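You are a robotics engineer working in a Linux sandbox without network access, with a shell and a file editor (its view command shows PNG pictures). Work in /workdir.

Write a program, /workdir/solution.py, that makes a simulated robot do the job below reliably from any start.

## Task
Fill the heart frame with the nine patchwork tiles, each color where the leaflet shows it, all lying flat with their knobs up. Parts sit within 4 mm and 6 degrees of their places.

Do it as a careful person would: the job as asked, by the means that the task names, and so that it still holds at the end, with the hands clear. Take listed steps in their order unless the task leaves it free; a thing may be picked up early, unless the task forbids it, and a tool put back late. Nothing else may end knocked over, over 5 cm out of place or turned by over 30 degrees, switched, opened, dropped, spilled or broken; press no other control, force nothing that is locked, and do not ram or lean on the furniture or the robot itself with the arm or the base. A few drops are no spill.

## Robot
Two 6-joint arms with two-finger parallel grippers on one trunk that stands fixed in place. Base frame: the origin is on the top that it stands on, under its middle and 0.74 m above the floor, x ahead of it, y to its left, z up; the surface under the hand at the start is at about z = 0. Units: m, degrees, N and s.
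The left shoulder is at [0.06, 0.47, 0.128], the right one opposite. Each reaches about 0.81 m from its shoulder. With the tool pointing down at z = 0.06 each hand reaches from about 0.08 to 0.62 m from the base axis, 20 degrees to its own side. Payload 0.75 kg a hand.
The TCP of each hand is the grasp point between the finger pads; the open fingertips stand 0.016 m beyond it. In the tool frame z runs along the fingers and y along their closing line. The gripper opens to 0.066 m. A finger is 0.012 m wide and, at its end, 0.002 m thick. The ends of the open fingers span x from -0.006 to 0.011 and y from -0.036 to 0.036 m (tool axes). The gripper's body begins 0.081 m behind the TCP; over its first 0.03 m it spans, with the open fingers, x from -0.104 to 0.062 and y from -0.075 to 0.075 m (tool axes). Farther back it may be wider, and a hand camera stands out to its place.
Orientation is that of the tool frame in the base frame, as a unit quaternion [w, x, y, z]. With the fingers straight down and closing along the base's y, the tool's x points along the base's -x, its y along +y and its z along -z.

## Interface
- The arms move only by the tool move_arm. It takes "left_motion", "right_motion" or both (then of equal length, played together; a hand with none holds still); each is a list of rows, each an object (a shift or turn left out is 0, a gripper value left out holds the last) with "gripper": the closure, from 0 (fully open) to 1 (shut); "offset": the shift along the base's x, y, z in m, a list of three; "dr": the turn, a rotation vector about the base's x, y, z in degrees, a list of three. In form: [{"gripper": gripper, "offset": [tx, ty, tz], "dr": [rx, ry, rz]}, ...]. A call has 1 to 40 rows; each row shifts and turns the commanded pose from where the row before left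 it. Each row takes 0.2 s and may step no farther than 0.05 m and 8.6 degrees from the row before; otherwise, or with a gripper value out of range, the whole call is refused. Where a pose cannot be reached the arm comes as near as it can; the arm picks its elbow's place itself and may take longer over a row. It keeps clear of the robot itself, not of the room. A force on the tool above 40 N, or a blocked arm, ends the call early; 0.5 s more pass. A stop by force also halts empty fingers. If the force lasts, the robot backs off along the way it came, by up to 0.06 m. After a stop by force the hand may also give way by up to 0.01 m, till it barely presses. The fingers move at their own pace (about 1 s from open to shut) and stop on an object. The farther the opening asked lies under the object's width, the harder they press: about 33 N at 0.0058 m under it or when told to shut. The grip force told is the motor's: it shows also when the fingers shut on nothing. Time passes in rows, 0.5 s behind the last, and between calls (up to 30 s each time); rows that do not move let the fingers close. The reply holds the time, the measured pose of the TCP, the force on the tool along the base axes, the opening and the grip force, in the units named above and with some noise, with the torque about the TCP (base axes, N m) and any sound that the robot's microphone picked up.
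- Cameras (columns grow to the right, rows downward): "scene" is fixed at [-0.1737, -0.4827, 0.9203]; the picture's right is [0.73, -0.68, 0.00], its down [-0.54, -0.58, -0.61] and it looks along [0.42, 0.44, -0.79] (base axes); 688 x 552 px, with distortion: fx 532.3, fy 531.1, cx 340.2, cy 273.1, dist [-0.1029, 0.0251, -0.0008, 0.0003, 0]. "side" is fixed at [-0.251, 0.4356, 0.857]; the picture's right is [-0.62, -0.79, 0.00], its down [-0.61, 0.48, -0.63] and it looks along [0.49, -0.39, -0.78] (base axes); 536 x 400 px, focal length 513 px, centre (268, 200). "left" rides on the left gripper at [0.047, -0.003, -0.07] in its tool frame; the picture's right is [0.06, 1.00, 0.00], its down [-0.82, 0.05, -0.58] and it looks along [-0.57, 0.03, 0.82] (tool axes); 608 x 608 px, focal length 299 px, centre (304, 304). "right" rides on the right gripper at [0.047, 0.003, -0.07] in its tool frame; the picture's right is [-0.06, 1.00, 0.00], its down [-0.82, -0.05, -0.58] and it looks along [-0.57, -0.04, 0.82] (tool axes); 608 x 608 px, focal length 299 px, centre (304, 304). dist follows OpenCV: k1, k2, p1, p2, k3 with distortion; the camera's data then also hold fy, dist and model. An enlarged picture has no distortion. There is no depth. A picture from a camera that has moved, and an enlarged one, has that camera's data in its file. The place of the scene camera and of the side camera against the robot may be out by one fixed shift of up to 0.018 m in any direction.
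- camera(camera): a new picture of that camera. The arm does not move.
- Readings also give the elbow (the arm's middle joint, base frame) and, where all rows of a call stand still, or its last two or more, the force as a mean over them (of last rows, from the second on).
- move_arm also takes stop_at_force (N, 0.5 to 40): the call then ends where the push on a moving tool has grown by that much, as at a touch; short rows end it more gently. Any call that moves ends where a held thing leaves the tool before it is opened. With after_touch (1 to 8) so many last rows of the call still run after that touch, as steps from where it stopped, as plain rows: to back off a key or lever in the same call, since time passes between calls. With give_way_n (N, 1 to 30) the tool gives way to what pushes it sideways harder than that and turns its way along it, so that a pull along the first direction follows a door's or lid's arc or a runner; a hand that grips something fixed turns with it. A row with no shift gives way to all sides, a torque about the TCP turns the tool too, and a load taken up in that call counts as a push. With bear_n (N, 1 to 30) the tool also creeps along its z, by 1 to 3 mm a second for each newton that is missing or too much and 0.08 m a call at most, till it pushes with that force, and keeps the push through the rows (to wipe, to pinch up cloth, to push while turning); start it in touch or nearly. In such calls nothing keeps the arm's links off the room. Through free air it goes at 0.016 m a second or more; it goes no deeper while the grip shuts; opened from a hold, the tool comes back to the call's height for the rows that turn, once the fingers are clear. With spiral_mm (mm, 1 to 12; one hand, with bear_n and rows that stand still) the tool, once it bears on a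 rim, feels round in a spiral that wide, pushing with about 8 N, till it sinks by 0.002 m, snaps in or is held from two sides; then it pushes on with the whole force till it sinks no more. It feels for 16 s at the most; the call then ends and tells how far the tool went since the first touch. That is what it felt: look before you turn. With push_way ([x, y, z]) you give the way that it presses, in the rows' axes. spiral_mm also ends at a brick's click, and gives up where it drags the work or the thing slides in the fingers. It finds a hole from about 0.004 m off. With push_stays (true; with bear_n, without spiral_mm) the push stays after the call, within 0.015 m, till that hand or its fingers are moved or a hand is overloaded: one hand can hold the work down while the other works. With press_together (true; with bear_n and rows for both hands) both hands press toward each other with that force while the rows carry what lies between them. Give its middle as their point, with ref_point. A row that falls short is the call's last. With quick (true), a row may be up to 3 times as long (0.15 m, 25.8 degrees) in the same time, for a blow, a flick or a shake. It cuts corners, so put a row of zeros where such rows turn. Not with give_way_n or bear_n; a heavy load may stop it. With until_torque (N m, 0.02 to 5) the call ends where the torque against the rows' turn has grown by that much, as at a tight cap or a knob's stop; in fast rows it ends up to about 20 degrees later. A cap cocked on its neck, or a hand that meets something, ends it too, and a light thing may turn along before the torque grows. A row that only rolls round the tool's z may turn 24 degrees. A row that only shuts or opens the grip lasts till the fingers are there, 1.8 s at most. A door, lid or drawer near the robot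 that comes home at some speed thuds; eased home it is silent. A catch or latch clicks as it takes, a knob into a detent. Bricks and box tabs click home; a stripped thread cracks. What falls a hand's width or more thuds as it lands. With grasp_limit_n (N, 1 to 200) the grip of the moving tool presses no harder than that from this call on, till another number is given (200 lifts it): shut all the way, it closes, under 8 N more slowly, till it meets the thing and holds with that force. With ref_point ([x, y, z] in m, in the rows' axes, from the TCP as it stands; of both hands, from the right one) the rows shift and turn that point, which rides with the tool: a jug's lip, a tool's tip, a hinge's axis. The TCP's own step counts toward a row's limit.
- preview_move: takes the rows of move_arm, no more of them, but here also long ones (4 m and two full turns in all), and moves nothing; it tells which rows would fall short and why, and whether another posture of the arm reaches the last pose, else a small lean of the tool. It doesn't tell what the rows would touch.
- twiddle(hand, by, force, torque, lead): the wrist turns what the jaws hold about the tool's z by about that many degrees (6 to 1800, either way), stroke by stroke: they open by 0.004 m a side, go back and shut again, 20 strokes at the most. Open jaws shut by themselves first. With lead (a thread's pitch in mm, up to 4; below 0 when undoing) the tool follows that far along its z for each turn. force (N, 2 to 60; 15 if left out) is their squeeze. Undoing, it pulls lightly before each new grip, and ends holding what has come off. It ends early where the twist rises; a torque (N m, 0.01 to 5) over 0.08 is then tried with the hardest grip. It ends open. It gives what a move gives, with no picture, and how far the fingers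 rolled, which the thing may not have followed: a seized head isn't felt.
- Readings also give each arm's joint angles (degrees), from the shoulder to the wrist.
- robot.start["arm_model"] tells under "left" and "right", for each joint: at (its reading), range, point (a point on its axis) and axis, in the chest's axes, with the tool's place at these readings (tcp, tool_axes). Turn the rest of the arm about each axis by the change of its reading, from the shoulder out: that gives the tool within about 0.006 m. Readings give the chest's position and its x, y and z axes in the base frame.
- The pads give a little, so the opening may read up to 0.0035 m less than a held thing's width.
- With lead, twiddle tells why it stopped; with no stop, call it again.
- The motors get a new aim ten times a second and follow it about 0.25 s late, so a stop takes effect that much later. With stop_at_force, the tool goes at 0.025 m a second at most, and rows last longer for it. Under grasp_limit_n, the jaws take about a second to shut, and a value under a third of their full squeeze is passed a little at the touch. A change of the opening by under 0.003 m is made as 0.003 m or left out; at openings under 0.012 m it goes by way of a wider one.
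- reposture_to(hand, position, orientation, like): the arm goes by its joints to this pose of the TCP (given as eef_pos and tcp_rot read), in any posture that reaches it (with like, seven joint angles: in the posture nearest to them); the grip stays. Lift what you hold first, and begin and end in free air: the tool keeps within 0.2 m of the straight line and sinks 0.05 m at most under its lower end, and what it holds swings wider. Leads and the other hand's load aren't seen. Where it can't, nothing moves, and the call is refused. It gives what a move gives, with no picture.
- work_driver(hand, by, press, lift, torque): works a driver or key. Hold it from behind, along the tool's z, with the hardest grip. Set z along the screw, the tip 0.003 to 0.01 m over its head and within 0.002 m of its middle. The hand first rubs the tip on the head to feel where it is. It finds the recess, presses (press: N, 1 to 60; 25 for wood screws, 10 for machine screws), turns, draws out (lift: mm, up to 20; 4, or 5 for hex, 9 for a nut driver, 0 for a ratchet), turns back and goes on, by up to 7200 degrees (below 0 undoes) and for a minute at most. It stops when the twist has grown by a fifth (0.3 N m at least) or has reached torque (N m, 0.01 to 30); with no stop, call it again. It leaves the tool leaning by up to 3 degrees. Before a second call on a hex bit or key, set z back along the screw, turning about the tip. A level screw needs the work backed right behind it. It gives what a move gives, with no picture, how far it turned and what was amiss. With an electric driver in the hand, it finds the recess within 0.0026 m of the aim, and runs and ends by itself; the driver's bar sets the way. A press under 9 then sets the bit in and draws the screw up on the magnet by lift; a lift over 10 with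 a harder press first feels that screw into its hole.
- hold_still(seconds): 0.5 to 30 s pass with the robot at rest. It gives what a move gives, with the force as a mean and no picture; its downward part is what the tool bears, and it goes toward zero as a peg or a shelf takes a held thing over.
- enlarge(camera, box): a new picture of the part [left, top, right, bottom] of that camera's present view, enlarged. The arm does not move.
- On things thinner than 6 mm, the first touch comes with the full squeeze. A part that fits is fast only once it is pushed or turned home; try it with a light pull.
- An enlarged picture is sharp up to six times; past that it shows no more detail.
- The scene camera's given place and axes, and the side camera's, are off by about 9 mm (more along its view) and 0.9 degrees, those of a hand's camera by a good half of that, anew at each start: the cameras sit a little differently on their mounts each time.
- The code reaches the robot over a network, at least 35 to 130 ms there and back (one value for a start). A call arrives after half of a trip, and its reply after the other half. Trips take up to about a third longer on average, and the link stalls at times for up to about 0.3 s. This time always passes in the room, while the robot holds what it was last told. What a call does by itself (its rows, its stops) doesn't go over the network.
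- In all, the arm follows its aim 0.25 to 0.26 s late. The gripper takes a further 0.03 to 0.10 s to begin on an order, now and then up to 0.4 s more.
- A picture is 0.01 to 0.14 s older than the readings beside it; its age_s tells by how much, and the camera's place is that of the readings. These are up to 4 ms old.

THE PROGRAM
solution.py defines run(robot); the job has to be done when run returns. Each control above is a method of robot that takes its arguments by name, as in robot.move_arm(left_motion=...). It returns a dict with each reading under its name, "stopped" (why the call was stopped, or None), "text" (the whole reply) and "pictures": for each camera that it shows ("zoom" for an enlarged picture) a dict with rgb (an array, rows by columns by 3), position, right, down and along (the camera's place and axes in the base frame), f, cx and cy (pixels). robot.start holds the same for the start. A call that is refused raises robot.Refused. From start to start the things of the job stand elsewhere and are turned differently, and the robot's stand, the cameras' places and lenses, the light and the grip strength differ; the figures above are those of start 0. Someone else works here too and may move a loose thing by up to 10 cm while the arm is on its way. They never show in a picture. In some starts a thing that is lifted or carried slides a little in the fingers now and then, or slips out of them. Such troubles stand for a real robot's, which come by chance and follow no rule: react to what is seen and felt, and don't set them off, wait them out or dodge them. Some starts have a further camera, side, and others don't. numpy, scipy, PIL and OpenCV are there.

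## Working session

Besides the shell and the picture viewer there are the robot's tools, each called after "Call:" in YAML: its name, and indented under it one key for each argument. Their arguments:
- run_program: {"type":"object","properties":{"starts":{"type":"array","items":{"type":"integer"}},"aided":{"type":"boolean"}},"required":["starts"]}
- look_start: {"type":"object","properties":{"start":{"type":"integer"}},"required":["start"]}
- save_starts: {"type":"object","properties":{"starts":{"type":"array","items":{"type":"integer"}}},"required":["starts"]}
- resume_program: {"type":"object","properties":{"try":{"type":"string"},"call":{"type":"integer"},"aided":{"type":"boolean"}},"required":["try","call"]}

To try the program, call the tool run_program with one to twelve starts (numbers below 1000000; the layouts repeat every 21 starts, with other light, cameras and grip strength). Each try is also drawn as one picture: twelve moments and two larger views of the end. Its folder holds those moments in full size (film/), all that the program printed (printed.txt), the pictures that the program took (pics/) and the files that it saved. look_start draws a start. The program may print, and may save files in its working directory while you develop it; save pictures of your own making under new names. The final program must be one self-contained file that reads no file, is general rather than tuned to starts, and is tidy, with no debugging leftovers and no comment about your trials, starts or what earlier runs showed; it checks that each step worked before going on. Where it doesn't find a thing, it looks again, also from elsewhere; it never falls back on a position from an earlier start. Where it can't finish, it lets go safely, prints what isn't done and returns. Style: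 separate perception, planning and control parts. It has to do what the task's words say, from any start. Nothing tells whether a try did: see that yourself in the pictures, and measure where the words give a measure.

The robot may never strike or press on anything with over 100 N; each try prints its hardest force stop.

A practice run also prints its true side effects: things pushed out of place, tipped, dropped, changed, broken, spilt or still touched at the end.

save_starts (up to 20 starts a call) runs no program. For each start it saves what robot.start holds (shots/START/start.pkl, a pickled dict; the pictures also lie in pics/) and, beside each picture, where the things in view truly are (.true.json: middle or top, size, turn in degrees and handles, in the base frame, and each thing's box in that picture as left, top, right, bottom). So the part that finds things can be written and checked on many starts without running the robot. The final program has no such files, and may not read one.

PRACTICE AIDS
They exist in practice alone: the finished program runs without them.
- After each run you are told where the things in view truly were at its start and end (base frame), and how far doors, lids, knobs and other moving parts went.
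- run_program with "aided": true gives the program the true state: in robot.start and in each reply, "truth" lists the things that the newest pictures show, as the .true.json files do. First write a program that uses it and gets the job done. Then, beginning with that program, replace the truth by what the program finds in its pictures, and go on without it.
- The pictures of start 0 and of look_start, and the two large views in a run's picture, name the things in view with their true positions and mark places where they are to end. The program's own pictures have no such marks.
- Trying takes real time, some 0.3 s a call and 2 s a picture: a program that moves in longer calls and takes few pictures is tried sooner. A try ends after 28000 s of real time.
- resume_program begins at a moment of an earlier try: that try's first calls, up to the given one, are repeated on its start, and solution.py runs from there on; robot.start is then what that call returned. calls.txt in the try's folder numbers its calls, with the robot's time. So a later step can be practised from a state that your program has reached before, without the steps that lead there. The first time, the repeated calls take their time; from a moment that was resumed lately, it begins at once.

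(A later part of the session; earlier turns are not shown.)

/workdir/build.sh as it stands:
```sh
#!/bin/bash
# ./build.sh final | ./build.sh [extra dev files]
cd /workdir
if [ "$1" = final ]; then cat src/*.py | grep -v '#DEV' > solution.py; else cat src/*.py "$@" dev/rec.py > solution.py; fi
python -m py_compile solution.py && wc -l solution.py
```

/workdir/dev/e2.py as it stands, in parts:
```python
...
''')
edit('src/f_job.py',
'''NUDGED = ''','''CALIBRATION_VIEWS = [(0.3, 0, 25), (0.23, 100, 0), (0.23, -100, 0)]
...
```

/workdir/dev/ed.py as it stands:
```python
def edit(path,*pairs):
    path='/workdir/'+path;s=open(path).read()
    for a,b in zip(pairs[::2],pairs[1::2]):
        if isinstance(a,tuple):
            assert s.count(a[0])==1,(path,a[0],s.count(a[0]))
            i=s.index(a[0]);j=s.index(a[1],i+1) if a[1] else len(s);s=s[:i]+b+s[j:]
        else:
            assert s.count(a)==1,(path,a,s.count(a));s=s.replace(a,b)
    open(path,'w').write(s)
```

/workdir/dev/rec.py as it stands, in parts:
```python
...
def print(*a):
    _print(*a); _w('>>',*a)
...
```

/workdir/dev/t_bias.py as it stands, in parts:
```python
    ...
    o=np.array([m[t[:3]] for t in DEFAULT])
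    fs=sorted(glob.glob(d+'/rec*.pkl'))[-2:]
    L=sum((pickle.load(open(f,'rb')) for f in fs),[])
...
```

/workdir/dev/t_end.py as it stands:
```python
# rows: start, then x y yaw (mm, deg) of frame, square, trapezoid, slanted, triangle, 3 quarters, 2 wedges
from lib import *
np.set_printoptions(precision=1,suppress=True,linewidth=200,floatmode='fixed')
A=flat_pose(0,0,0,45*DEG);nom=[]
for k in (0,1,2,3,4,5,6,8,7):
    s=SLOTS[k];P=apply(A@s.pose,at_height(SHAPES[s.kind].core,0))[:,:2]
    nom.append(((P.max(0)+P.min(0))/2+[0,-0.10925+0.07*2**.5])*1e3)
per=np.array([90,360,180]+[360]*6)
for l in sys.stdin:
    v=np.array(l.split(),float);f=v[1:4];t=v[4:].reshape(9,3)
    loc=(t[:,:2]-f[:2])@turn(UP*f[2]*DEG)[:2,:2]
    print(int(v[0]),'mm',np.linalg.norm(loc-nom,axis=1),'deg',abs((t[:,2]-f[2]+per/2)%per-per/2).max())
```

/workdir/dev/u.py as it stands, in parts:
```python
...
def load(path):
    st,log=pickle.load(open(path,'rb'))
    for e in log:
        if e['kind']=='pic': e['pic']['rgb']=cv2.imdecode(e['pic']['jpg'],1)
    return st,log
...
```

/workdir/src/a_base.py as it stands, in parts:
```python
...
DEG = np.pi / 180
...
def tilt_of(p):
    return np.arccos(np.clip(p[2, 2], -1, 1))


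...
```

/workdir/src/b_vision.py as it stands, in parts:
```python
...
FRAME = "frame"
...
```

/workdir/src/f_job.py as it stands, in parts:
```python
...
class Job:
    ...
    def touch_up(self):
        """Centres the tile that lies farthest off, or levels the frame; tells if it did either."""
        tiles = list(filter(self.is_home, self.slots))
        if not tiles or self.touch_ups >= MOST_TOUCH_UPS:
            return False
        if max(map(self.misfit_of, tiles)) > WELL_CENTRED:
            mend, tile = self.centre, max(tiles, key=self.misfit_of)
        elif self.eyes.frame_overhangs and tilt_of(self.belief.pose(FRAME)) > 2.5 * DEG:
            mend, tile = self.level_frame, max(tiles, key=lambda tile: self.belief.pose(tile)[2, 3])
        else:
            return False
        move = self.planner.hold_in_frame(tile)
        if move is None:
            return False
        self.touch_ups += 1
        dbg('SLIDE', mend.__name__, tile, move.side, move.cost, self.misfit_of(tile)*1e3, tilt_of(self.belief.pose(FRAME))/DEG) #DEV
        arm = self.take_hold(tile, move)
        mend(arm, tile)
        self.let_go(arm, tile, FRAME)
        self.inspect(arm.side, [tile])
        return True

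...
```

Call:
resume_program:
  try: "022_start620"
  call: 685

```text
start 620: the program ran to its end; ended at 1512 s after 27 calls; force stops 0; side effects: none; picture: runs/023_start620/film.png
truly, at the start (base frame, m): heart frame middle [0.205, 0.043, 0.024], turned 85.0 degrees; square tile middle [0.306, -0.211, 0.024], turned -137.0 degrees; trapezoid tile middle [0.477, 0.276, 0.024], turned -51.0 degrees; slanted tile middle [0.147, -0.243, 0.023], turned -34.0 degrees; triangle tile middle [0.427, 0.091, 0.024], turned 9.0 degrees; quarter tile middle [0.431, -0.329, 0.024], turned 18.0 degrees; quarter tile middle [0.241, 0.381, 0.024], turned 114.0 degrees; quarter tile middle [0.362, 0.326, 0.024], turned -51.0 degrees; wedge tile middle [0.249, -0.354, 0.024], turned 107.0 degrees; wedge tile middle [0.354, 0.214, 0.024], turned 14.0 degrees; patchwork project board middle [0.335, 0.012, 0.005], turned -96.0 degrees; patchwork leaflet middle [0.6, -0.017, 0.133], turned -96.0 degrees
truly, at the end (base frame, m): heart frame middle [0.202, 0.044, 0.025], turned 84.0 degrees; square tile middle [0.26, 0.039, 0.05], turned -5.0 degrees; trapezoid tile middle [0.192, 0.095, 0.044], turned 84.0 degrees; slanted tile middle [0.182, 0.02, 0.044], turned -95.0 degrees; triangle tile middle [0.203, -0.031, 0.046], turned 85.0 degrees; quarter tile middle [0.154, -0.038, 0.042], turned 86.0 degrees; quarter tile middle [0.122, 0.001, 0.039], turned 85.0 degrees; quarter tile middle [0.131, 0.099, 0.039], turned 84.0 degrees; wedge tile middle [0.146, 0.135, 0.04], turned 84.0 degrees; wedge tile middle [0.195, 0.13, 0.044], turned 84.0 degrees; patchwork project board middle [0.335, 0.012, 0.005], turned -96.0 degrees
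All nine tiles are in place.
wall 28 cpu 8
```

```bash
cd /workdir && grep -v "    pic" runs/023_start620/log.txt | cut -c1-230
```

```text
[12]   rise 9 [0.3 0.3 0.3 0.2 0.3 0.8 0.4 0.1 0.9]
[12] STATE sca(-0.5 -1.1 0.1d) whi(-0.4 -1.1 -0.2d) tea(-0.1 0.8 0.2d) bro(-0.3 0.5 1.1d) pin(-1.6 -0.1 1.4d) cre(-1.5 -0.2 0.6d) red(-1.2 0.8 -0.2d) pur(-1.1 -0.5 -0.3d) gre(-0.4 -0.1 -0.4d) [211.3  42.6  40.9] 4.6
[12] OFFBOARD 0.23
[24]   rise 9 [0.5 0.3 0.1 0.1 0.1 0.2 0.8 0.0 0.1]
[24] STATE sca(-0.5 -1.2 0.1d) whi(-0.4 -1.1 -0.2d) tea(-0.0 0.8 0.2d) bro(-0.3 0.5 1.1d) pin(-1.6 -0.1 1.4d) cre(-1.5 -0.2 0.6d) red(-1.0 0.7 -0.2d) pur(-0.8 -0.9 -0.2d) gre(-0.3 -0.2 -0.5d) [211.3  42.6  40.9] 4.6
[24] OFFBOARD 0.17
>> All nine tiles are in place.
>> wall 28 cpu 8
```

```bash
cd /workdir/dev && python - <<'EOF'
from ed import edit
edit('src/f_job.py','elif self.eyes.frame_overhangs and tilt_of','elif tilt_of')
from lib import *
import pickle
out=[]
for d in sorted(glob.glob('../runs/01[45]_*')+glob.glob('../runs/022_*')):
    L=sum((pickle.load(open(f,'rb')) for f in sorted(glob.glob(d+'/rec*.pkl'))[-2:]),[])
    r=[r for k,kw,r in L if k=='snap'][-1]
    if FRAME in r['belief']['local']: out.append('%s:%.1f'%(d.split('start')[1],tilt_of(r['belief']['local'][FRAME])/DEG))
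print(*out)
EOF
echo 'Eyes._share_off_board=lambda s:0.4' >> resumed.py; cd .. && ./build.sh dev/resumed.py
```

```text
14:0.1 16:0.2 17:0.4 21:0.3 22:0.3 23:0.3 24:0.2 25:0.3 26:1.0 27:0.5 28:0.3 29:0.4 26:0.6 30:0.3 31:0.1 32:0.3 33:0.2 34:0.1 35:0.1 36:0.3 37:0.3 38:0.3 39:0.2 40:0.0 557:0.3 578:0.3 599:0.3 620:4.6 641:4.4 662:0.3
2133 solution.py
```

Call:
resume_program:
  try: "022_start620"
  call: 685

```text
start 620: the program ran to its end; ended at 1584 s after 70 calls; force stops 0; side effects: none; picture: runs/024_start620/film.png
truly, at the start (base frame, m): heart frame middle [0.205, 0.043, 0.024], turned 85.0 degrees; square tile middle [0.306, -0.211, 0.024], turned -137.0 degrees; trapezoid tile middle [0.477, 0.276, 0.024], turned -51.0 degrees; slanted tile middle [0.147, -0.243, 0.023], turned -34.0 degrees; triangle tile middle [0.427, 0.091, 0.024], turned 9.0 degrees; quarter tile middle [0.431, -0.329, 0.024], turned 18.0 degrees; quarter tile middle [0.241, 0.381, 0.024], turned 114.0 degrees; quarter tile middle [0.362, 0.326, 0.024], turned -51.0 degrees; wedge tile middle [0.249, -0.354, 0.024], turned 107.0 degrees; wedge tile middle [0.354, 0.214, 0.024], turned 14.0 degrees; patchwork project board middle [0.335, 0.012, 0.005], turned -96.0 degrees; patchwork leaflet middle [0.6, -0.017, 0.133], turned -96.0 degrees
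truly, at the end (base frame, m): heart frame middle [0.205, 0.043, 0.024], turned 84.0 degrees; square tile middle [0.264, 0.039, 0.044], turned -6.0 degrees; trapezoid tile middle [0.197, 0.094, 0.044], turned 84.0 degrees; slanted tile middle [0.187, 0.019, 0.044], turned -96.0 degrees; triangle tile middle [0.207, -0.032, 0.044], turned 85.0 degrees; quarter tile middle [0.157, -0.038, 0.044], turned 85.0 degrees; quarter tile middle [0.126, 0.001, 0.043], turned 84.0 degrees; quarter tile middle [0.136, 0.098, 0.043], turned 84.0 degrees; wedge tile middle [0.151, 0.134, 0.043], turned 84.0 degrees; wedge tile middle [0.2, 0.129, 0.044], turned 84.0 degrees; patchwork project board middle [0.335, 0.012, 0.005], turned -96.0 degrees
All nine tiles are in place.
wall 105 cpu 24
```

```bash
cd /workdir && grep -v "    pic" runs/024_start620/log.txt | cut -c1-230
```

```text
[12]   rise 9 [0.3 0.3 0.3 0.2 0.3 0.8 0.4 0.1 0.9]
[12] STATE sca(-0.5 -1.1 0.1d) whi(-0.4 -1.1 -0.2d) tea(-0.1 0.8 0.2d) bro(-0.3 0.5 1.1d) pin(-1.6 -0.1 1.4d) cre(-1.5 -0.2 0.6d) red(-1.2 0.8 -0.2d) pur(-1.1 -0.5 -0.3d) gre(-0.4 -0.2 -0.4d) [211.3  42.6  40.9] 4.6
[12] OFFBOARD 0.40
[24]   rise 9 [0.2 0.3 0.1 0.1 0.1 0.4 0.8 0.0 0.1]
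[24] STATE sca(-0.5 -1.2 0.1d) whi(-0.4 -1.1 -0.2d) tea(-0.0 0.8 0.2d) bro(-0.3 0.5 1.1d) pin(-1.6 -0.1 1.4d) cre(-1.4 -0.3 0.7d) red(-1.0 0.7 -0.1d) pur(-0.8 -0.9 -0.2d) gre(-0.3 -0.2 -0.5d) [211.3  42.6  40.9] 4.6
[24] OFFBOARD 0.40
[24] SLIDE level_frame scarlet left 0.0 1.3 4.6
[30]   pick hover [-0.5 -4.2 33.6]
[32]   pick hover [ 1.4 -0.2 29.7]
[34]   pick down [ 0.4  0.9 -0.2]
[35]   grip 14.4
[37]   drawn [ 5.3 -1.5  2.2] [-6.9  9.0  5.2]
[38]   drawn [ 4.0 -0.6  2.2] [-8.4 11.3  5.5]
[44]   rise 1 [0.2]
[44] STATE sca(1.5 -1.1 0.0d) whi(0.2 -1.0 0.2d) tea(0.0 1.0 0.2d) bro(-0.3 0.6 1.0d) pin(-1.7 -0.1 1.4d) cre(-1.4 0.1 0.6d) red(-1.0 1.1 -0.0d) pur(-0.8 -0.2 -0.1d) gre(-0.4 0.4 -0.2d) [214.9  42.1  38.3] 0.2
[44] OFFBOARD 0.40
[55]   rise 9 [0.0 0.2 4.7 1.6 0.1 1.1 0.1 0.0 0.1]
[55] STATE sca(1.4 -1.1 -0.0d) whi(0.2 -1.0 0.2d) tea(-0.0 -0.7 0.1d) bro(-0.4 0.7 1.1d) pin(-1.5 0.1 1.3d) cre(-1.6 -0.0 0.6d) red(-0.9 1.1 -0.1d) pur(-0.7 -0.1 -0.1d) gre(-0.3 0.4 -0.2d) [215.0  42.1  37.9] 0.4
[55] OFFBOARD 0.40
[67]   rise 9 [0.1 0.1 0.9 1.3 0.1 0.6 0.1 0.0 0.2]
[67] STATE sca(1.6 -1.4 -0.0d) whi(0.4 -1.2 0.2d) tea(-0.1 0.7 0.3d) bro(-0.3 0.6 1.2d) pin(-1.5 -0.0 1.4d) cre(-1.5 -0.2 0.6d) red(-0.9 1.0 -0.1d) pur(-0.5 -0.5 0.1d) gre(-0.0 0.1 -0.3d) [215.2  41.6  38.7] 0.5
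[67] OFFBOARD 0.40
>> All nine tiles are in place.
>> wall 105 cpu 24
```

```bash
cd /workdir && ./build.sh
```

```text
2122 solution.py
```

Call:
run_program:
  starts: [620,641,662,683,704,725,678,699]

```text
start 620: the program ran to its end; ended at 999 s after 488 calls; force stops 0; side effects: none; picture: runs/025_start620/film.png
truly, at the start (base frame, m): heart frame middle [0.205, 0.043, 0.024], turned 85.0 degrees; square tile middle [0.306, -0.211, 0.024], turned -137.0 degrees; trapezoid tile middle [0.477, 0.276, 0.024], turned -51.0 degrees; slanted tile middle [0.147, -0.243, 0.023], turned -34.0 degrees; triangle tile middle [0.427, 0.091, 0.024], turned 9.0 degrees; quarter tile middle [0.431, -0.329, 0.024], turned 18.0 degrees; quarter tile middle [0.241, 0.381, 0.024], turned 114.0 degrees; quarter tile middle [0.362, 0.326, 0.024], turned -51.0 degrees; wedge tile middle [0.249, -0.354, 0.024], turned 107.0 degrees; wedge tile middle [0.354, 0.214, 0.024], turned 14.0 degrees; patchwork project board middle [0.335, 0.012, 0.005], turned -96.0 degrees; patchwork leaflet middle [0.6, -0.017, 0.133], turned -96.0 degrees
truly, at the end (base frame, m): heart frame middle [0.205, 0.043, 0.024], turned 85.0 degrees; square tile middle [0.265, 0.037, 0.044], turned 175.0 degrees; trapezoid tile middle [0.197, 0.092, 0.044], turned 85.0 degrees; slanted tile middle [0.189, 0.019, 0.044], turned -95.0 degrees; triangle tile middle [0.209, -0.032, 0.044], turned 85.0 degrees; quarter tile middle [0.159, -0.038, 0.044], turned 85.0 degrees; quarter tile middle [0.127, -0.001, 0.043], turned 83.0 degrees; quarter tile middle [0.135, 0.097, 0.043], turned 85.0 degrees; wedge tile middle [0.148, 0.133, 0.043], turned 84.0 degrees;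 wedge tile middle [0.198, 0.129, 0.044], turned 85.0 degrees; patchwork project board middle [0.335, 0.012, 0.005], turned -96.0 degrees
Setback: the scarlet tile is not where it was
All nine tiles are in place.
wall 1001 cpu 116

start 641: the program ran to its end; ended at 759 s after 363 calls; force stops 0; side effects: none; picture: runs/025_start641/film.png
truly, at the start (base frame, m): heart frame middle [0.205, 0.043, 0.024], turned 85.0 degrees; square tile middle [0.306, -0.211, 0.024], turned -137.0 degrees; trapezoid tile middle [0.477, 0.276, 0.024], turned -51.0 degrees; slanted tile middle [0.147, -0.243, 0.023], turned -34.0 degrees; triangle tile middle [0.427, 0.092, 0.024], turned 9.0 degrees; quarter tile middle [0.431, -0.328, 0.024], turned 18.0 degrees; quarter tile middle [0.241, 0.382, 0.024], turned 114.0 degrees; quarter tile middle [0.362, 0.326, 0.024], turned -51.0 degrees; wedge tile middle [0.249, -0.354, 0.024], turned 107.0 degrees; wedge tile middle [0.353, 0.215, 0.024], turned 14.0 degrees; patchwork project board middle [0.335, 0.012, 0.005], turned -96.0 degrees; patchwork leaflet middle [0.6, -0.017, 0.133], turned -96.0 degrees
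truly, at the end (base frame, m): heart frame middle [0.205, 0.043, 0.024], turned 85.0 degrees; square tile middle [0.265, 0.038, 0.044], turned 175.0 degrees; trapezoid tile middle [0.198, 0.093, 0.044], turned 85.0 degrees; slanted tile middle [0.19, 0.02, 0.044], turned -95.0 degrees; triangle tile middle [0.21, -0.03, 0.044], turned 85.0 degrees; quarter tile middle [0.159, -0.039, 0.044], turned 85.0 degrees; quarter tile middle [0.126, 0.0, 0.043], turned 85.0 degrees; quarter tile middle [0.135, 0.097, 0.043], turned 85.0 degrees; wedge tile middle [0.149, 0.133, 0.043], turned 85.0 degrees; wedge tile middle [0.199, 0.13, 0.044], turned 84.0 degrees; patchwork project board middle [0.335, 0.012, 0.005], turned -96.0 degrees
Setback: the scarlet tile is not where it was
All nine tiles are in place.
wall 753 cpu 82

start 662: the program ran to its end; ended at 780 s after 364 calls; force stops 0; side effects: none; picture: runs/025_start662/film.png
truly, at the start (base frame, m): heart frame middle [0.205, 0.043, 0.024], turned 85.0 degrees; square tile middle [0.306, -0.211, 0.024], turned -137.0 degrees; trapezoid tile middle [0.477, 0.276, 0.024], turned -51.0 degrees; slanted tile middle [0.147, -0.243, 0.023], turned -34.0 degrees; triangle tile middle [0.427, 0.091, 0.024], turned 9.0 degrees; quarter tile middle [0.431, -0.329, 0.024], turned 18.0 degrees; quarter tile middle [0.241, 0.381, 0.024], turned 114.0 degrees; quarter tile middle [0.362, 0.326, 0.024], turned -51.0 degrees; wedge tile middle [0.249, -0.354, 0.024], turned 107.0 degrees; wedge tile middle [0.354, 0.214, 0.024], turned 14.0 degrees; patchwork project board middle [0.335, 0.012, 0.005], turned -96.0 degrees; patchwork leaflet middle [0.6, -0.017, 0.133], turned -96.0 degrees
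truly, at the end (base frame, m): heart frame middle [0.205, 0.043, 0.024], turned 85.0 degrees; square tile middle [0.264, 0.036, 0.044], turned -5.0 degrees; trapezoid tile middle [0.196, 0.091, 0.044], turned 85.0 degrees; slanted tile middle [0.188, 0.018, 0.044], turned -95.0 degrees; triangle tile middle [0.208, -0.032, 0.044], turned 85.0 degrees; quarter tile middle [0.159, -0.039, 0.044], turned 85.0 degrees; quarter tile middle [0.126, 0.0, 0.043], turned 85.0 degrees; quarter tile middle [0.135, 0.096, 0.043], turned 86.0 degrees; wedge tile middle [0.15, 0.133, 0.043], turned 86.0 degrees; wedge tile middle [0.2, 0.128, 0.044], turned 86.0 degrees; patchwork project board middle [0.335, 0.012, 0.005], turned -96.0 degrees
All nine tiles are in place.
wall 791 cpu 83

start 683: the program ran to its end; ended at 816 s after 389 calls; force stops 0; side effects: none; picture: runs/025_start683/film.png
truly, at the start (base frame, m): heart frame middle [0.205, 0.043, 0.024], turned 85.0 degrees; square tile middle [0.306, -0.211, 0.024], turned -137.0 degrees; trapezoid tile middle [0.477, 0.276, 0.024], turned -51.0 degrees; slanted tile middle [0.147, -0.243, 0.023], turned -34.0 degrees; triangle tile middle [0.427, 0.091, 0.024], turned 9.0 degrees; quarter tile middle [0.431, -0.329, 0.024], turned 18.0 degrees; quarter tile middle [0.241, 0.381, 0.024], turned 114.0 degrees; quarter tile middle [0.362, 0.326, 0.024], turned -51.0 degrees; wedge tile middle [0.249, -0.354, 0.024], turned 107.0 degrees; wedge tile middle [0.354, 0.214, 0.024], turned 14.0 degrees; patchwork project board middle [0.335, 0.012, 0.005], turned -96.0 degrees; patchwork leaflet middle [0.6, -0.017, 0.133], turned -96.0 degrees
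truly, at the end (base frame, m): heart frame middle [0.205, 0.043, 0.024], turned 85.0 degrees; square tile middle [0.265, 0.038, 0.044], turned -5.0 degrees; trapezoid tile middle [0.197, 0.092, 0.044], turned 85.0 degrees; slanted tile middle [0.189, 0.019, 0.044], turned -95.0 degrees; triangle tile middle [0.209, -0.033, 0.044], turned 85.0 degrees; quarter tile middle [0.159, -0.039, 0.044], turned 84.0 degrees; quarter tile middle [0.127, 0.0, 0.043], turned 85.0 degrees; quarter tile middle [0.136, 0.098, 0.043], turned 85.0 degrees; wedge tile middle [0.15, 0.134, 0.043], turned 85.0 degrees; wedge tile middle [0.2, 0.129, 0.044], turned 84.0 degrees; patchwork project board middle [0.335, 0.012, 0.005], turned -96.0 degrees
All nine tiles are in place.
wall 786 cpu 87

start 704: the program ran to its end; ended at 978 s after 482 calls; force stops 0; side effects: none; picture: runs/025_start704/film.png
truly, at the start (base frame, m): heart frame middle [0.205, 0.043, 0.024], turned 85.0 degrees; square tile middle [0.306, -0.211, 0.024], turned -137.0 degrees; trapezoid tile middle [0.477, 0.276, 0.024], turned -51.0 degrees; slanted tile middle [0.147, -0.243, 0.023], turned -34.0 degrees; triangle tile middle [0.427, 0.091, 0.024], turned 9.0 degrees; quarter tile middle [0.431, -0.329, 0.024], turned 18.0 degrees; quarter tile middle [0.241, 0.381, 0.024], turned 114.0 degrees; quarter tile middle [0.362, 0.326, 0.024], turned -51.0 degrees; wedge tile middle [0.249, -0.354, 0.024], turned 107.0 degrees; wedge tile middle [0.354, 0.214, 0.024], turned 14.0 degrees; patchwork project board middle [0.335, 0.012, 0.005], turned -96.0 degrees; patchwork leaflet middle [0.6, -0.017, 0.133], turned -96.0 degrees
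truly, at the end (base frame, m): heart frame middle [0.205, 0.045, 0.024], turned 85.0 degrees; square tile middle [0.265, 0.038, 0.044], turned 174.0 degrees; trapezoid tile middle [0.197, 0.095, 0.044], turned 85.0 degrees; slanted tile middle [0.188, 0.021, 0.044], turned -95.0 degrees; triangle tile middle [0.207, -0.03, 0.044], turned 85.0 degrees; quarter tile middle [0.159, -0.036, 0.044], turned 84.0 degrees; quarter tile middle [0.128, 0.001, 0.043], turned 85.0 degrees; quarter tile middle [0.137, 0.099, 0.043], turned 85.0 degrees; wedge tile middle [0.15, 0.136, 0.043], turned 85.0 degrees; wedge tile middle [0.2, 0.13, 0.044], turned 85.0 degrees; patchwork project board middle [0.335, 0.012, 0.005], turned -96.0 degrees
All nine tiles are in place.
wall 992 cpu 123

start 725: the program ran to its end; ended at 1006 s after 482 calls; force stops 0; side effects: none; picture: runs/025_start725/film.png
truly, at the start (base frame, m): heart frame middle [0.205, 0.043, 0.024], turned 85.0 degrees; square tile middle [0.306, -0.211, 0.024], turned -137.0 degrees; trapezoid tile middle [0.477, 0.276, 0.024], turned -51.0 degrees; slanted tile middle [0.147, -0.243, 0.023], turned -34.0 degrees; triangle tile middle [0.427, 0.091, 0.024], turned 9.0 degrees; quarter tile middle [0.431, -0.329, 0.024], turned 18.0 degrees; quarter tile middle [0.241, 0.381, 0.024], turned 114.0 degrees; quarter tile middle [0.362, 0.326, 0.024], turned -51.0 degrees; wedge tile middle [0.249, -0.354, 0.024], turned 107.0 degrees; wedge tile middle [0.354, 0.214, 0.024], turned 14.0 degrees; patchwork project board middle [0.335, 0.012, 0.005], turned -96.0 degrees; patchwork leaflet middle [0.6, -0.017, 0.133], turned -96.0 degrees
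truly, at the end (base frame, m): heart frame middle [0.205, 0.043, 0.024], turned 85.0 degrees; square tile middle [0.266, 0.038, 0.044], turned -5.0 degrees; trapezoid tile middle [0.195, 0.095, 0.044], turned 85.0 degrees; slanted tile middle [0.187, 0.021, 0.044], turned -97.0 degrees; triangle tile middle [0.209, -0.033, 0.044], turned 85.0 degrees; quarter tile middle [0.158, -0.039, 0.044], turned 85.0 degrees; quarter tile middle [0.126, -0.001, 0.043], turned 85.0 degrees; quarter tile middle [0.134, 0.099, 0.043], turned 84.0 degrees; wedge tile middle [0.149, 0.133, 0.043], turned 85.0 degrees; wedge tile middle [0.198, 0.13, 0.044], turned 85.0 degrees; patchwork project board middle [0.335, 0.012, 0.005], turned -96.0 degrees
All nine tiles are in place.
wall 985 cpu 112

start 678: the program ran to its end; ended at 781 s after 384 calls; force stops 0; side effects: none; picture: runs/025_start678/film.png
truly, at the start (base frame, m): heart frame middle [0.264, 0.023, 0.024], turned 167.0 degrees; square tile middle [0.335, -0.223, 0.024], turned -138.0 degrees; trapezoid tile middle [0.511, 0.263, 0.024], turned -52.0 degrees; slanted tile middle [0.204, -0.223, 0.024], turned 174.0 degrees; triangle tile middle [0.258, 0.245, 0.024], turned 116.0 degrees; quarter tile middle [0.387, -0.382, 0.024], turned -146.0 degrees; quarter tile middle [0.234, 0.348, 0.021], turned 2.0 degrees; quarter tile middle [0.396, 0.314, 0.024], turned -52.0 degrees; wedge tile middle [0.243, -0.385, 0.017], turned 135.0 degrees; wedge tile middle [0.493, 0.079, 0.024], turned 83.0 degrees; patchwork project board middle [0.366, 0.0, 0.005], turned -97.0 degrees
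truly, at the end (base frame, m): heart frame middle [0.264, 0.023, 0.024], turned 167.0 degrees; square tile middle [0.278, 0.082, 0.044], turned -13.0 degrees; trapezoid tile middle [0.214, 0.022, 0.044], turned 167.0 degrees; slanted tile middle [0.285, 0.005, 0.044], turned -13.0 degrees; triangle tile middle [0.339, 0.017, 0.044], turned 167.0 degrees; quarter tile middle [0.338, -0.033, 0.044], turned 167.0 degrees; quarter tile middle [0.295, -0.061, 0.044], turned 167.0 degrees; quarter tile middle [0.2, -0.039, 0.044], turned 167.0 degrees; wedge tile middle [0.167, -0.02, 0.044], turned 167.0 degrees; wedge tile middle [0.179, 0.029, 0.044], turned 166.0 degrees; patchwork project board middle [0.366, 0.0, 0.005], turned -97.0 degrees
All nine tiles are in place.
wall 779 cpu 89

start 699: the program ran to its end; ended at 742 s after 342 calls; force stops 0; side effects: none; picture: runs/025_start699/film.png
truly, at the start (base frame, m): heart frame middle [0.264, 0.023, 0.024], turned 167.0 degrees; square tile middle [0.335, -0.223, 0.024], turned -138.0 degrees; trapezoid tile middle [0.511, 0.263, 0.024], turned -52.0 degrees; slanted tile middle [0.204, -0.223, 0.024], turned 174.0 degrees; triangle tile middle [0.258, 0.245, 0.024], turned 116.0 degrees; quarter tile middle [0.387, -0.382, 0.024], turned -146.0 degrees; quarter tile middle [0.234, 0.348, 0.021], turned 2.0 degrees; quarter tile middle [0.396, 0.314, 0.024], turned -52.0 degrees; wedge tile middle [0.243, -0.385, 0.017], turned 135.0 degrees; wedge tile middle [0.493, 0.079, 0.024], turned 83.0 degrees; patchwork project board middle [0.366, 0.0, 0.005], turned -97.0 degrees; patchwork leaflet middle [0.631, -0.031, 0.133], turned -97.0 degrees
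truly, at the end (base frame, m): heart frame middle [0.264, 0.023, 0.024], turned 167.0 degrees; square tile middle [0.278, 0.083, 0.044], turned -13.0 degrees; trapezoid tile middle [0.214, 0.023, 0.044], turned 166.0 degrees; slanted tile middle [0.285, 0.005, 0.044], turned -14.0 degrees; triangle tile middle [0.339, 0.017, 0.044], turned 167.0 degrees; quarter tile middle [0.338, -0.034, 0.044], turned 167.0 degrees; quarter tile middle [0.295, -0.061, 0.044], turned 167.0 degrees; quarter tile middle [0.2, -0.039, 0.044], turned 167.0 degrees; wedge tile middle [0.166, -0.019, 0.044], turned 166.0 degrees; wedge tile middle [0.178, 0.03, 0.044], turned 166.0 degrees; patchwork project board middle [0.366, 0.0, 0.005], turned -97.0 degrees
All nine tiles are in place.
wall 724 cpu 79
```

```bash
cd /workdir/dev && python t_end.py <<'EOF'
620 205 43 85 265 37 175 197 92 85 189 19 -95 209 -32 85 159 -38 85 127 -1 83 135 97 85 148 133 84 198 129 85
641 205 43 85 265 38 175 198 93 85 190 20 -95 210 -30 85 159 -39 85 126 0 85 135 97 85 149 133 85 199 130 84
662 205 43 85 264 36 -5 196 91 85 188 18 -95 208 -32 85 159 -39 85 126 0 85 135 96 86 150 133 86 200 128 86
683 205 43 85 265 38 -5 197 92 85 189 19 -95 209 -33 85 159 -39 84 127 0 85 136 98 85 150 134 85 200 129 84
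704 205 45 85 265 38 174 197 95 85 188 21 -95 207 -30 85 159 -36 84 128 1 85 137 99 85 150 136 85 200 130 85
725 205 43 85 266 38 -5 195 95 85 187 21 -97 209 -33 85 158 -39 85 126 -1 85 134 99 84 149 133 85 198 130 85
678 264 23 167 278 82 -13 214 22 167 285 5 -13 339 17 167 338 -33 167 295 -61 167 200 -39 167 167 -20 167 179 29 166
699 264 23 167 278 83 -13 214 23 166 285 5 -14 339 17 167 338 -34 167 295 -61 167 200 -39 167 166 -19 166 178 30 166
EOF
cd ..; for d in runs/025_*; do echo "== $d: $(grep -E 'PICK|SLIDE' $d/log.txt | awk '{printf "%s ", ($2=="SLIDE" ? "["$3" "$4" "$7"]" : $3)}')"; grep STATE $d/log.txt | tail -1 | cut -c1-220; done; grep -h settle runs/025_*/log.txt | sed -E 's/.*rise ([-0-9.]+).*tilt ([0-9.]+)/\1 \2/' | python -c "
import sys,numpy as np
a=np.loadtxt(sys.stdin);print(len(a),np.percentile(a[:,0],[5,50,95,100]),np.percentile(a[:,1],[50,90,95,100]))"
```

```text
620 mm [0.9 1.8 0.9 0.5 0.5 1.3 1.8 1.3 0.6] deg 2.0
641 mm [0.5 2.4 1.6 2.0 1.1 0.5 1.8 0.8 1.4] deg 1.0
662 mm [1.9 2.2 1.7 0.9 1.1 0.5 2.8 1.2 2.8] deg 1.0
683 mm [0.5 1.8 0.9 1.5 1.1 0.6 1.3 1.0 2.4] deg 1.0
704 mm [1.9 1.4 0.7 1.8 0.5 2.0 2.7 1.0 2.8] deg 1.0
725 mm [1.5 1.9 2.0 1.5 1.1 1.3 1.1 0.8 0.6] deg 2.0
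678 mm [1.0 1.7 1.7 0.9 1.3 0.5 1.1 0.7 2.1] deg 1.0
699 mm [1.9 2.5 1.7 0.9 0.4 0.5 1.1 0.9 2.3] deg 1.0
== runs/025_start620: scarlet scarlet white teal brown pink cream teal white red purple green green [centre purple 2.8] 
[487] STATE sca(-0.6 -0.4 0.5d) whi(-2.0 -0.6 0.6d) tea(-1.3 -0.0 0.2d) bro(-0.7 -0.7 -0.0d) pin(-1.0 -0.4 -0.3d) cre(-1.0 -0.0 -1.3d) red(-1.5 0.9 0.3d) pur(0.3 -0.3 -0.0d) gre(0.7 0.8 -0.4d) [212.0  43.0  39.3] 0.4
== runs/025_start641: scarlet scarlet white teal brown pink cream red purple green green 
[362] STATE sca(-0.5 -1.3 -0.0d) whi(-1.6 -1.1 0.0d) tea(-0.8 -1.4 0.0d) bro(0.1 -1.7 -0.2d) pin(-0.7 0.3 -0.3d) cre(-0.0 -0.0 0.2d) red(-1.4 1.0 -0.1d) pur(-0.1 -1.3 -0.4d) gre(-0.6 0.5 -0.5d) [210.1  42.4  39.0] 0.6
== runs/025_start662: scarlet white teal brown pink cream white red purple green 
[363] STATE sca(-0.3 1.0 0.3d) whi(-1.5 0.4 0.2d) tea(-0.9 0.3 0.2d) bro(0.1 0.1 0.4d) pin(-0.9 -0.2 -0.2d) cre(0.3 -0.5 0.4d) red(-1.9 1.0 1.6d) pur(-2.1 -1.1 0.6d) gre(-0.8 -0.7 0.6d) [211.5  42.6  39.3] 0.2
== runs/025_start678: scarlet white teal brown pink cream red purple green [centre green 3.2] 
[383] STATE sca(-0.6 -1.0 0.1d) whi(-1.5 -1.1 -0.0d) tea(-0.9 -1.8 -0.0d) bro(-1.4 -0.6 -0.2d) pin(-1.0 -0.7 -0.3d) cre(0.5 -0.4 0.6d) red(-0.5 1.2 0.3d) pur(-1.5 -1.1 -0.5d) gre(0.4 -0.1 -0.0d) [268.8  28.6  38.3] 0.2
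== runs/025_start683: scarlet white teal brown pink cream teal red purple green green 
[388] STATE sca(-0.3 -1.2 0.1d) whi(-1.4 -1.0 0.2d) tea(-0.7 -0.9 0.1d) bro(-1.1 0.0 -0.1d) pin(-0.9 -0.2 -0.3d) cre(-0.7 -0.5 -0.1d) red(-1.2 0.0 -0.2d) pur(-1.3 -1.5 -0.6d) gre(0.0 -0.4 -0.3d) [213.6  42.8  39.4] 0.4
== runs/025_start699: scarlet white teal brown pink cream red purple green 
[341] STATE sca(-1.5 -1.3 -0.1d) whi(-2.3 -1.0 -0.3d) tea(-1.1 -1.1 -0.3d) bro(-1.1 -0.5 0.5d) pin(-1.3 -0.5 0.4d) cre(-0.2 0.4 0.2d) red(-0.6 1.0 -0.1d) pur(-1.2 -1.3 -0.7d) gre(-0.4 -0.4 -1.0d) [268.0  29.5  38.6] 0.3
== runs/025_start704: scarlet white teal brown pink cream white red purple green [centre red 2.9] green [level_frame scarlet 1.1] 
[481] STATE sca(-1.1 -0.2 -0.0d) whi(-0.5 -0.3 0.3d) tea(-0.8 0.2 0.1d) bro(1.2 0.5 0.2d) pin(-1.0 -0.4 0.0d) cre(-1.7 -0.7 0.0d) red(-1.6 0.1 0.3d) pur(-1.2 -1.3 0.5d) gre(0.8 -0.4 0.6d) [212.0  44.7  40.3] 0.3
== runs/025_start725: scarlet white teal brown pink teal white cream red purple green green [centre teal 2.9] 
[481] STATE sca(-0.8 -1.2 -0.1d) whi(2.1 -1.2 -0.1d) tea(1.4 -0.1 -1.5d) bro(-1.2 0.6 -0.0d) pin(-1.0 0.6 0.1d) cre(-0.3 1.1 0.1d) red(1.1 0.3 -0.5d) pur(1.1 -0.7 -0.1d) gre(-0.3 -0.1 0.2d) [212.2  43.5  38.9] 0.4
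182 [0.2   1.    4.295 6.7  ] [0.4  3.98 4.5  5.1 ]
```

```bash
cd /workdir && ./build.sh final && cp solution.py bak/final_v5.py && rm -rf bak/v5 && cp -r src bak/v5 && grep -n -E "dbg|DEV|truth|open\(|pickle" solution.py; awk 'length>110{print FILENAME": "FNR": "length}' solution.py; python - <<'EOF'
import ast,re,collections
s=open('solution.py').read();t=ast.parse(s);c=collections.Counter(re.findall(r'\w+',s))
names={n.name for n in ast.walk(t) if isinstance(n,(ast.FunctionDef,ast.ClassDef))}|{n.id for n in ast.walk(t) if isinstance(n,ast.Name)}|{n.attr for n in ast.walk(t) if isinstance(n,ast.Attribute) and isinstance(n.ctx,ast.Store)}
import builtins
print('used once:',[n for n in names if c[n]==1 and not hasattr(builtins,n)])
EOF
sed -n '/def settle/,/choosing the next/p' solution.py
```

```text
2021 solution.py
used once: []
    def settle(self, arm, tile, place):
        """Slides the held tile to a pose in the frame; tells if it is still down in there."""
        belief = self.belief
        clearance = 4.5 * MM if self.eyes.frame_overhangs else 2 * MM
        goal = self.tool_for(tile, shifted(place, clearance * UP), FRAME)
        for _ in range(3):
            arm.rub(goal, 4.5 * MM, DEG)
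            is_in = self.is_in(arm, tile)
            now = belief.pose(tile, FRAME)
            off, twist = (place - now)[:3, 3], yaw_of(inverse(now) @ place)
            if is_in and np.hypot(*off[:2]) < 1.1 * MM and abs(twist) < DEG and off[2] > -2.5 * MM:
                break
            goal = pose(goal[:3, 3] + belief.pose(FRAME)[:3, :3] @ off.clip(-3 * MM, 3 * MM),
                        turn(UP * twist) @ goal[:3, :3])
        return is_in

    def insert(self, arm, tile, target):
        """Sets the held tile in, close to its neighbours to leave room for those still to come."""
        snug = shifted(target, self.slots[tile].snug)
        self.go(arm.side, self.tool_for(tile, shifted(target, 55 * MM * UP), FRAME))
        for radius in (6 * MM, 8 * MM, 10 * MM):
            self.watch(arm, tile)
            entry = self.line_up(arm, tile, target)
            if self.lower(arm, tile, entry, radius) and self.settle(arm, tile, snug):
                break
            arm.shift(35 * MM * UP)
        else:
            self.fumbles += 1
            raise Setback(f"the {tile} tile won't go into its gap")
        self.tries[tile] += 1
        self.setbacks = 0
        self.let_go(arm, tile, FRAME)
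        self.inspect(arm.side, [tile])

    def centre(self, arm, tile):
        """Slides a tile that is held in the frame to the middle of its place."""
        self.watch(arm, tile)
        if not self.settle(arm, tile, self.place_of(tile)):
            raise Setback(f"the {tile} tile came out of its gap")

    def level_frame(self, arm, tile):
        """Draws a frame that has tipped over the board's edge back onto it, by a tile in it."""
        belief = self.belief
        frame, place = belief.pose(FRAME), self.place_of(tile)
        uphill = -unit(frame[:3, 2] * [1, 1, 0])
        goal = shifted(levelled(frame, frame[2, 3]), 10 * MM * uphill) @ place
        arm.rub(self.tool_for(tile, goal), 2 * MM, 0)
        for _ in range(2):
            arm.shift(uphill * (uphill @ (goal - belief.pose(tile))[:3, 3]))
        belief.introduce(FRAME, belief.pose(tile) @ inverse(place), spread(4, 2, 1.5, 3))

    def touch_up(self):
        """Centres the tile that lies farthest off, or levels the frame; tells if it did either."""
        tiles = list(filter(self.is_home, self.slots))
        if not tiles or self.touch_ups >= MOST_TOUCH_UPS:
            return False
        if max(map(self.misfit_of, tiles)) > WELL_CENTRED:
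            mend, tile = self.centre, max(tiles, key=self.misfit_of)
        elif tilt_of(self.belief.pose(FRAME)) > 2.5 * DEG:
            mend, tile = self.level_frame, max(tiles, key=lambda tile: self.belief.pose(tile)[2, 3])
        else:
            return False
        move = self.planner.hold_in_frame(tile)
        if move is None:
            return False
        self.touch_ups += 1
        arm = self.take_hold(tile, move)
        mend(arm, tile)
        self.let_go(arm, tile, FRAME)
        self.inspect(arm.side, [tile])
        return True

    # ---- choosing the next step ----
```

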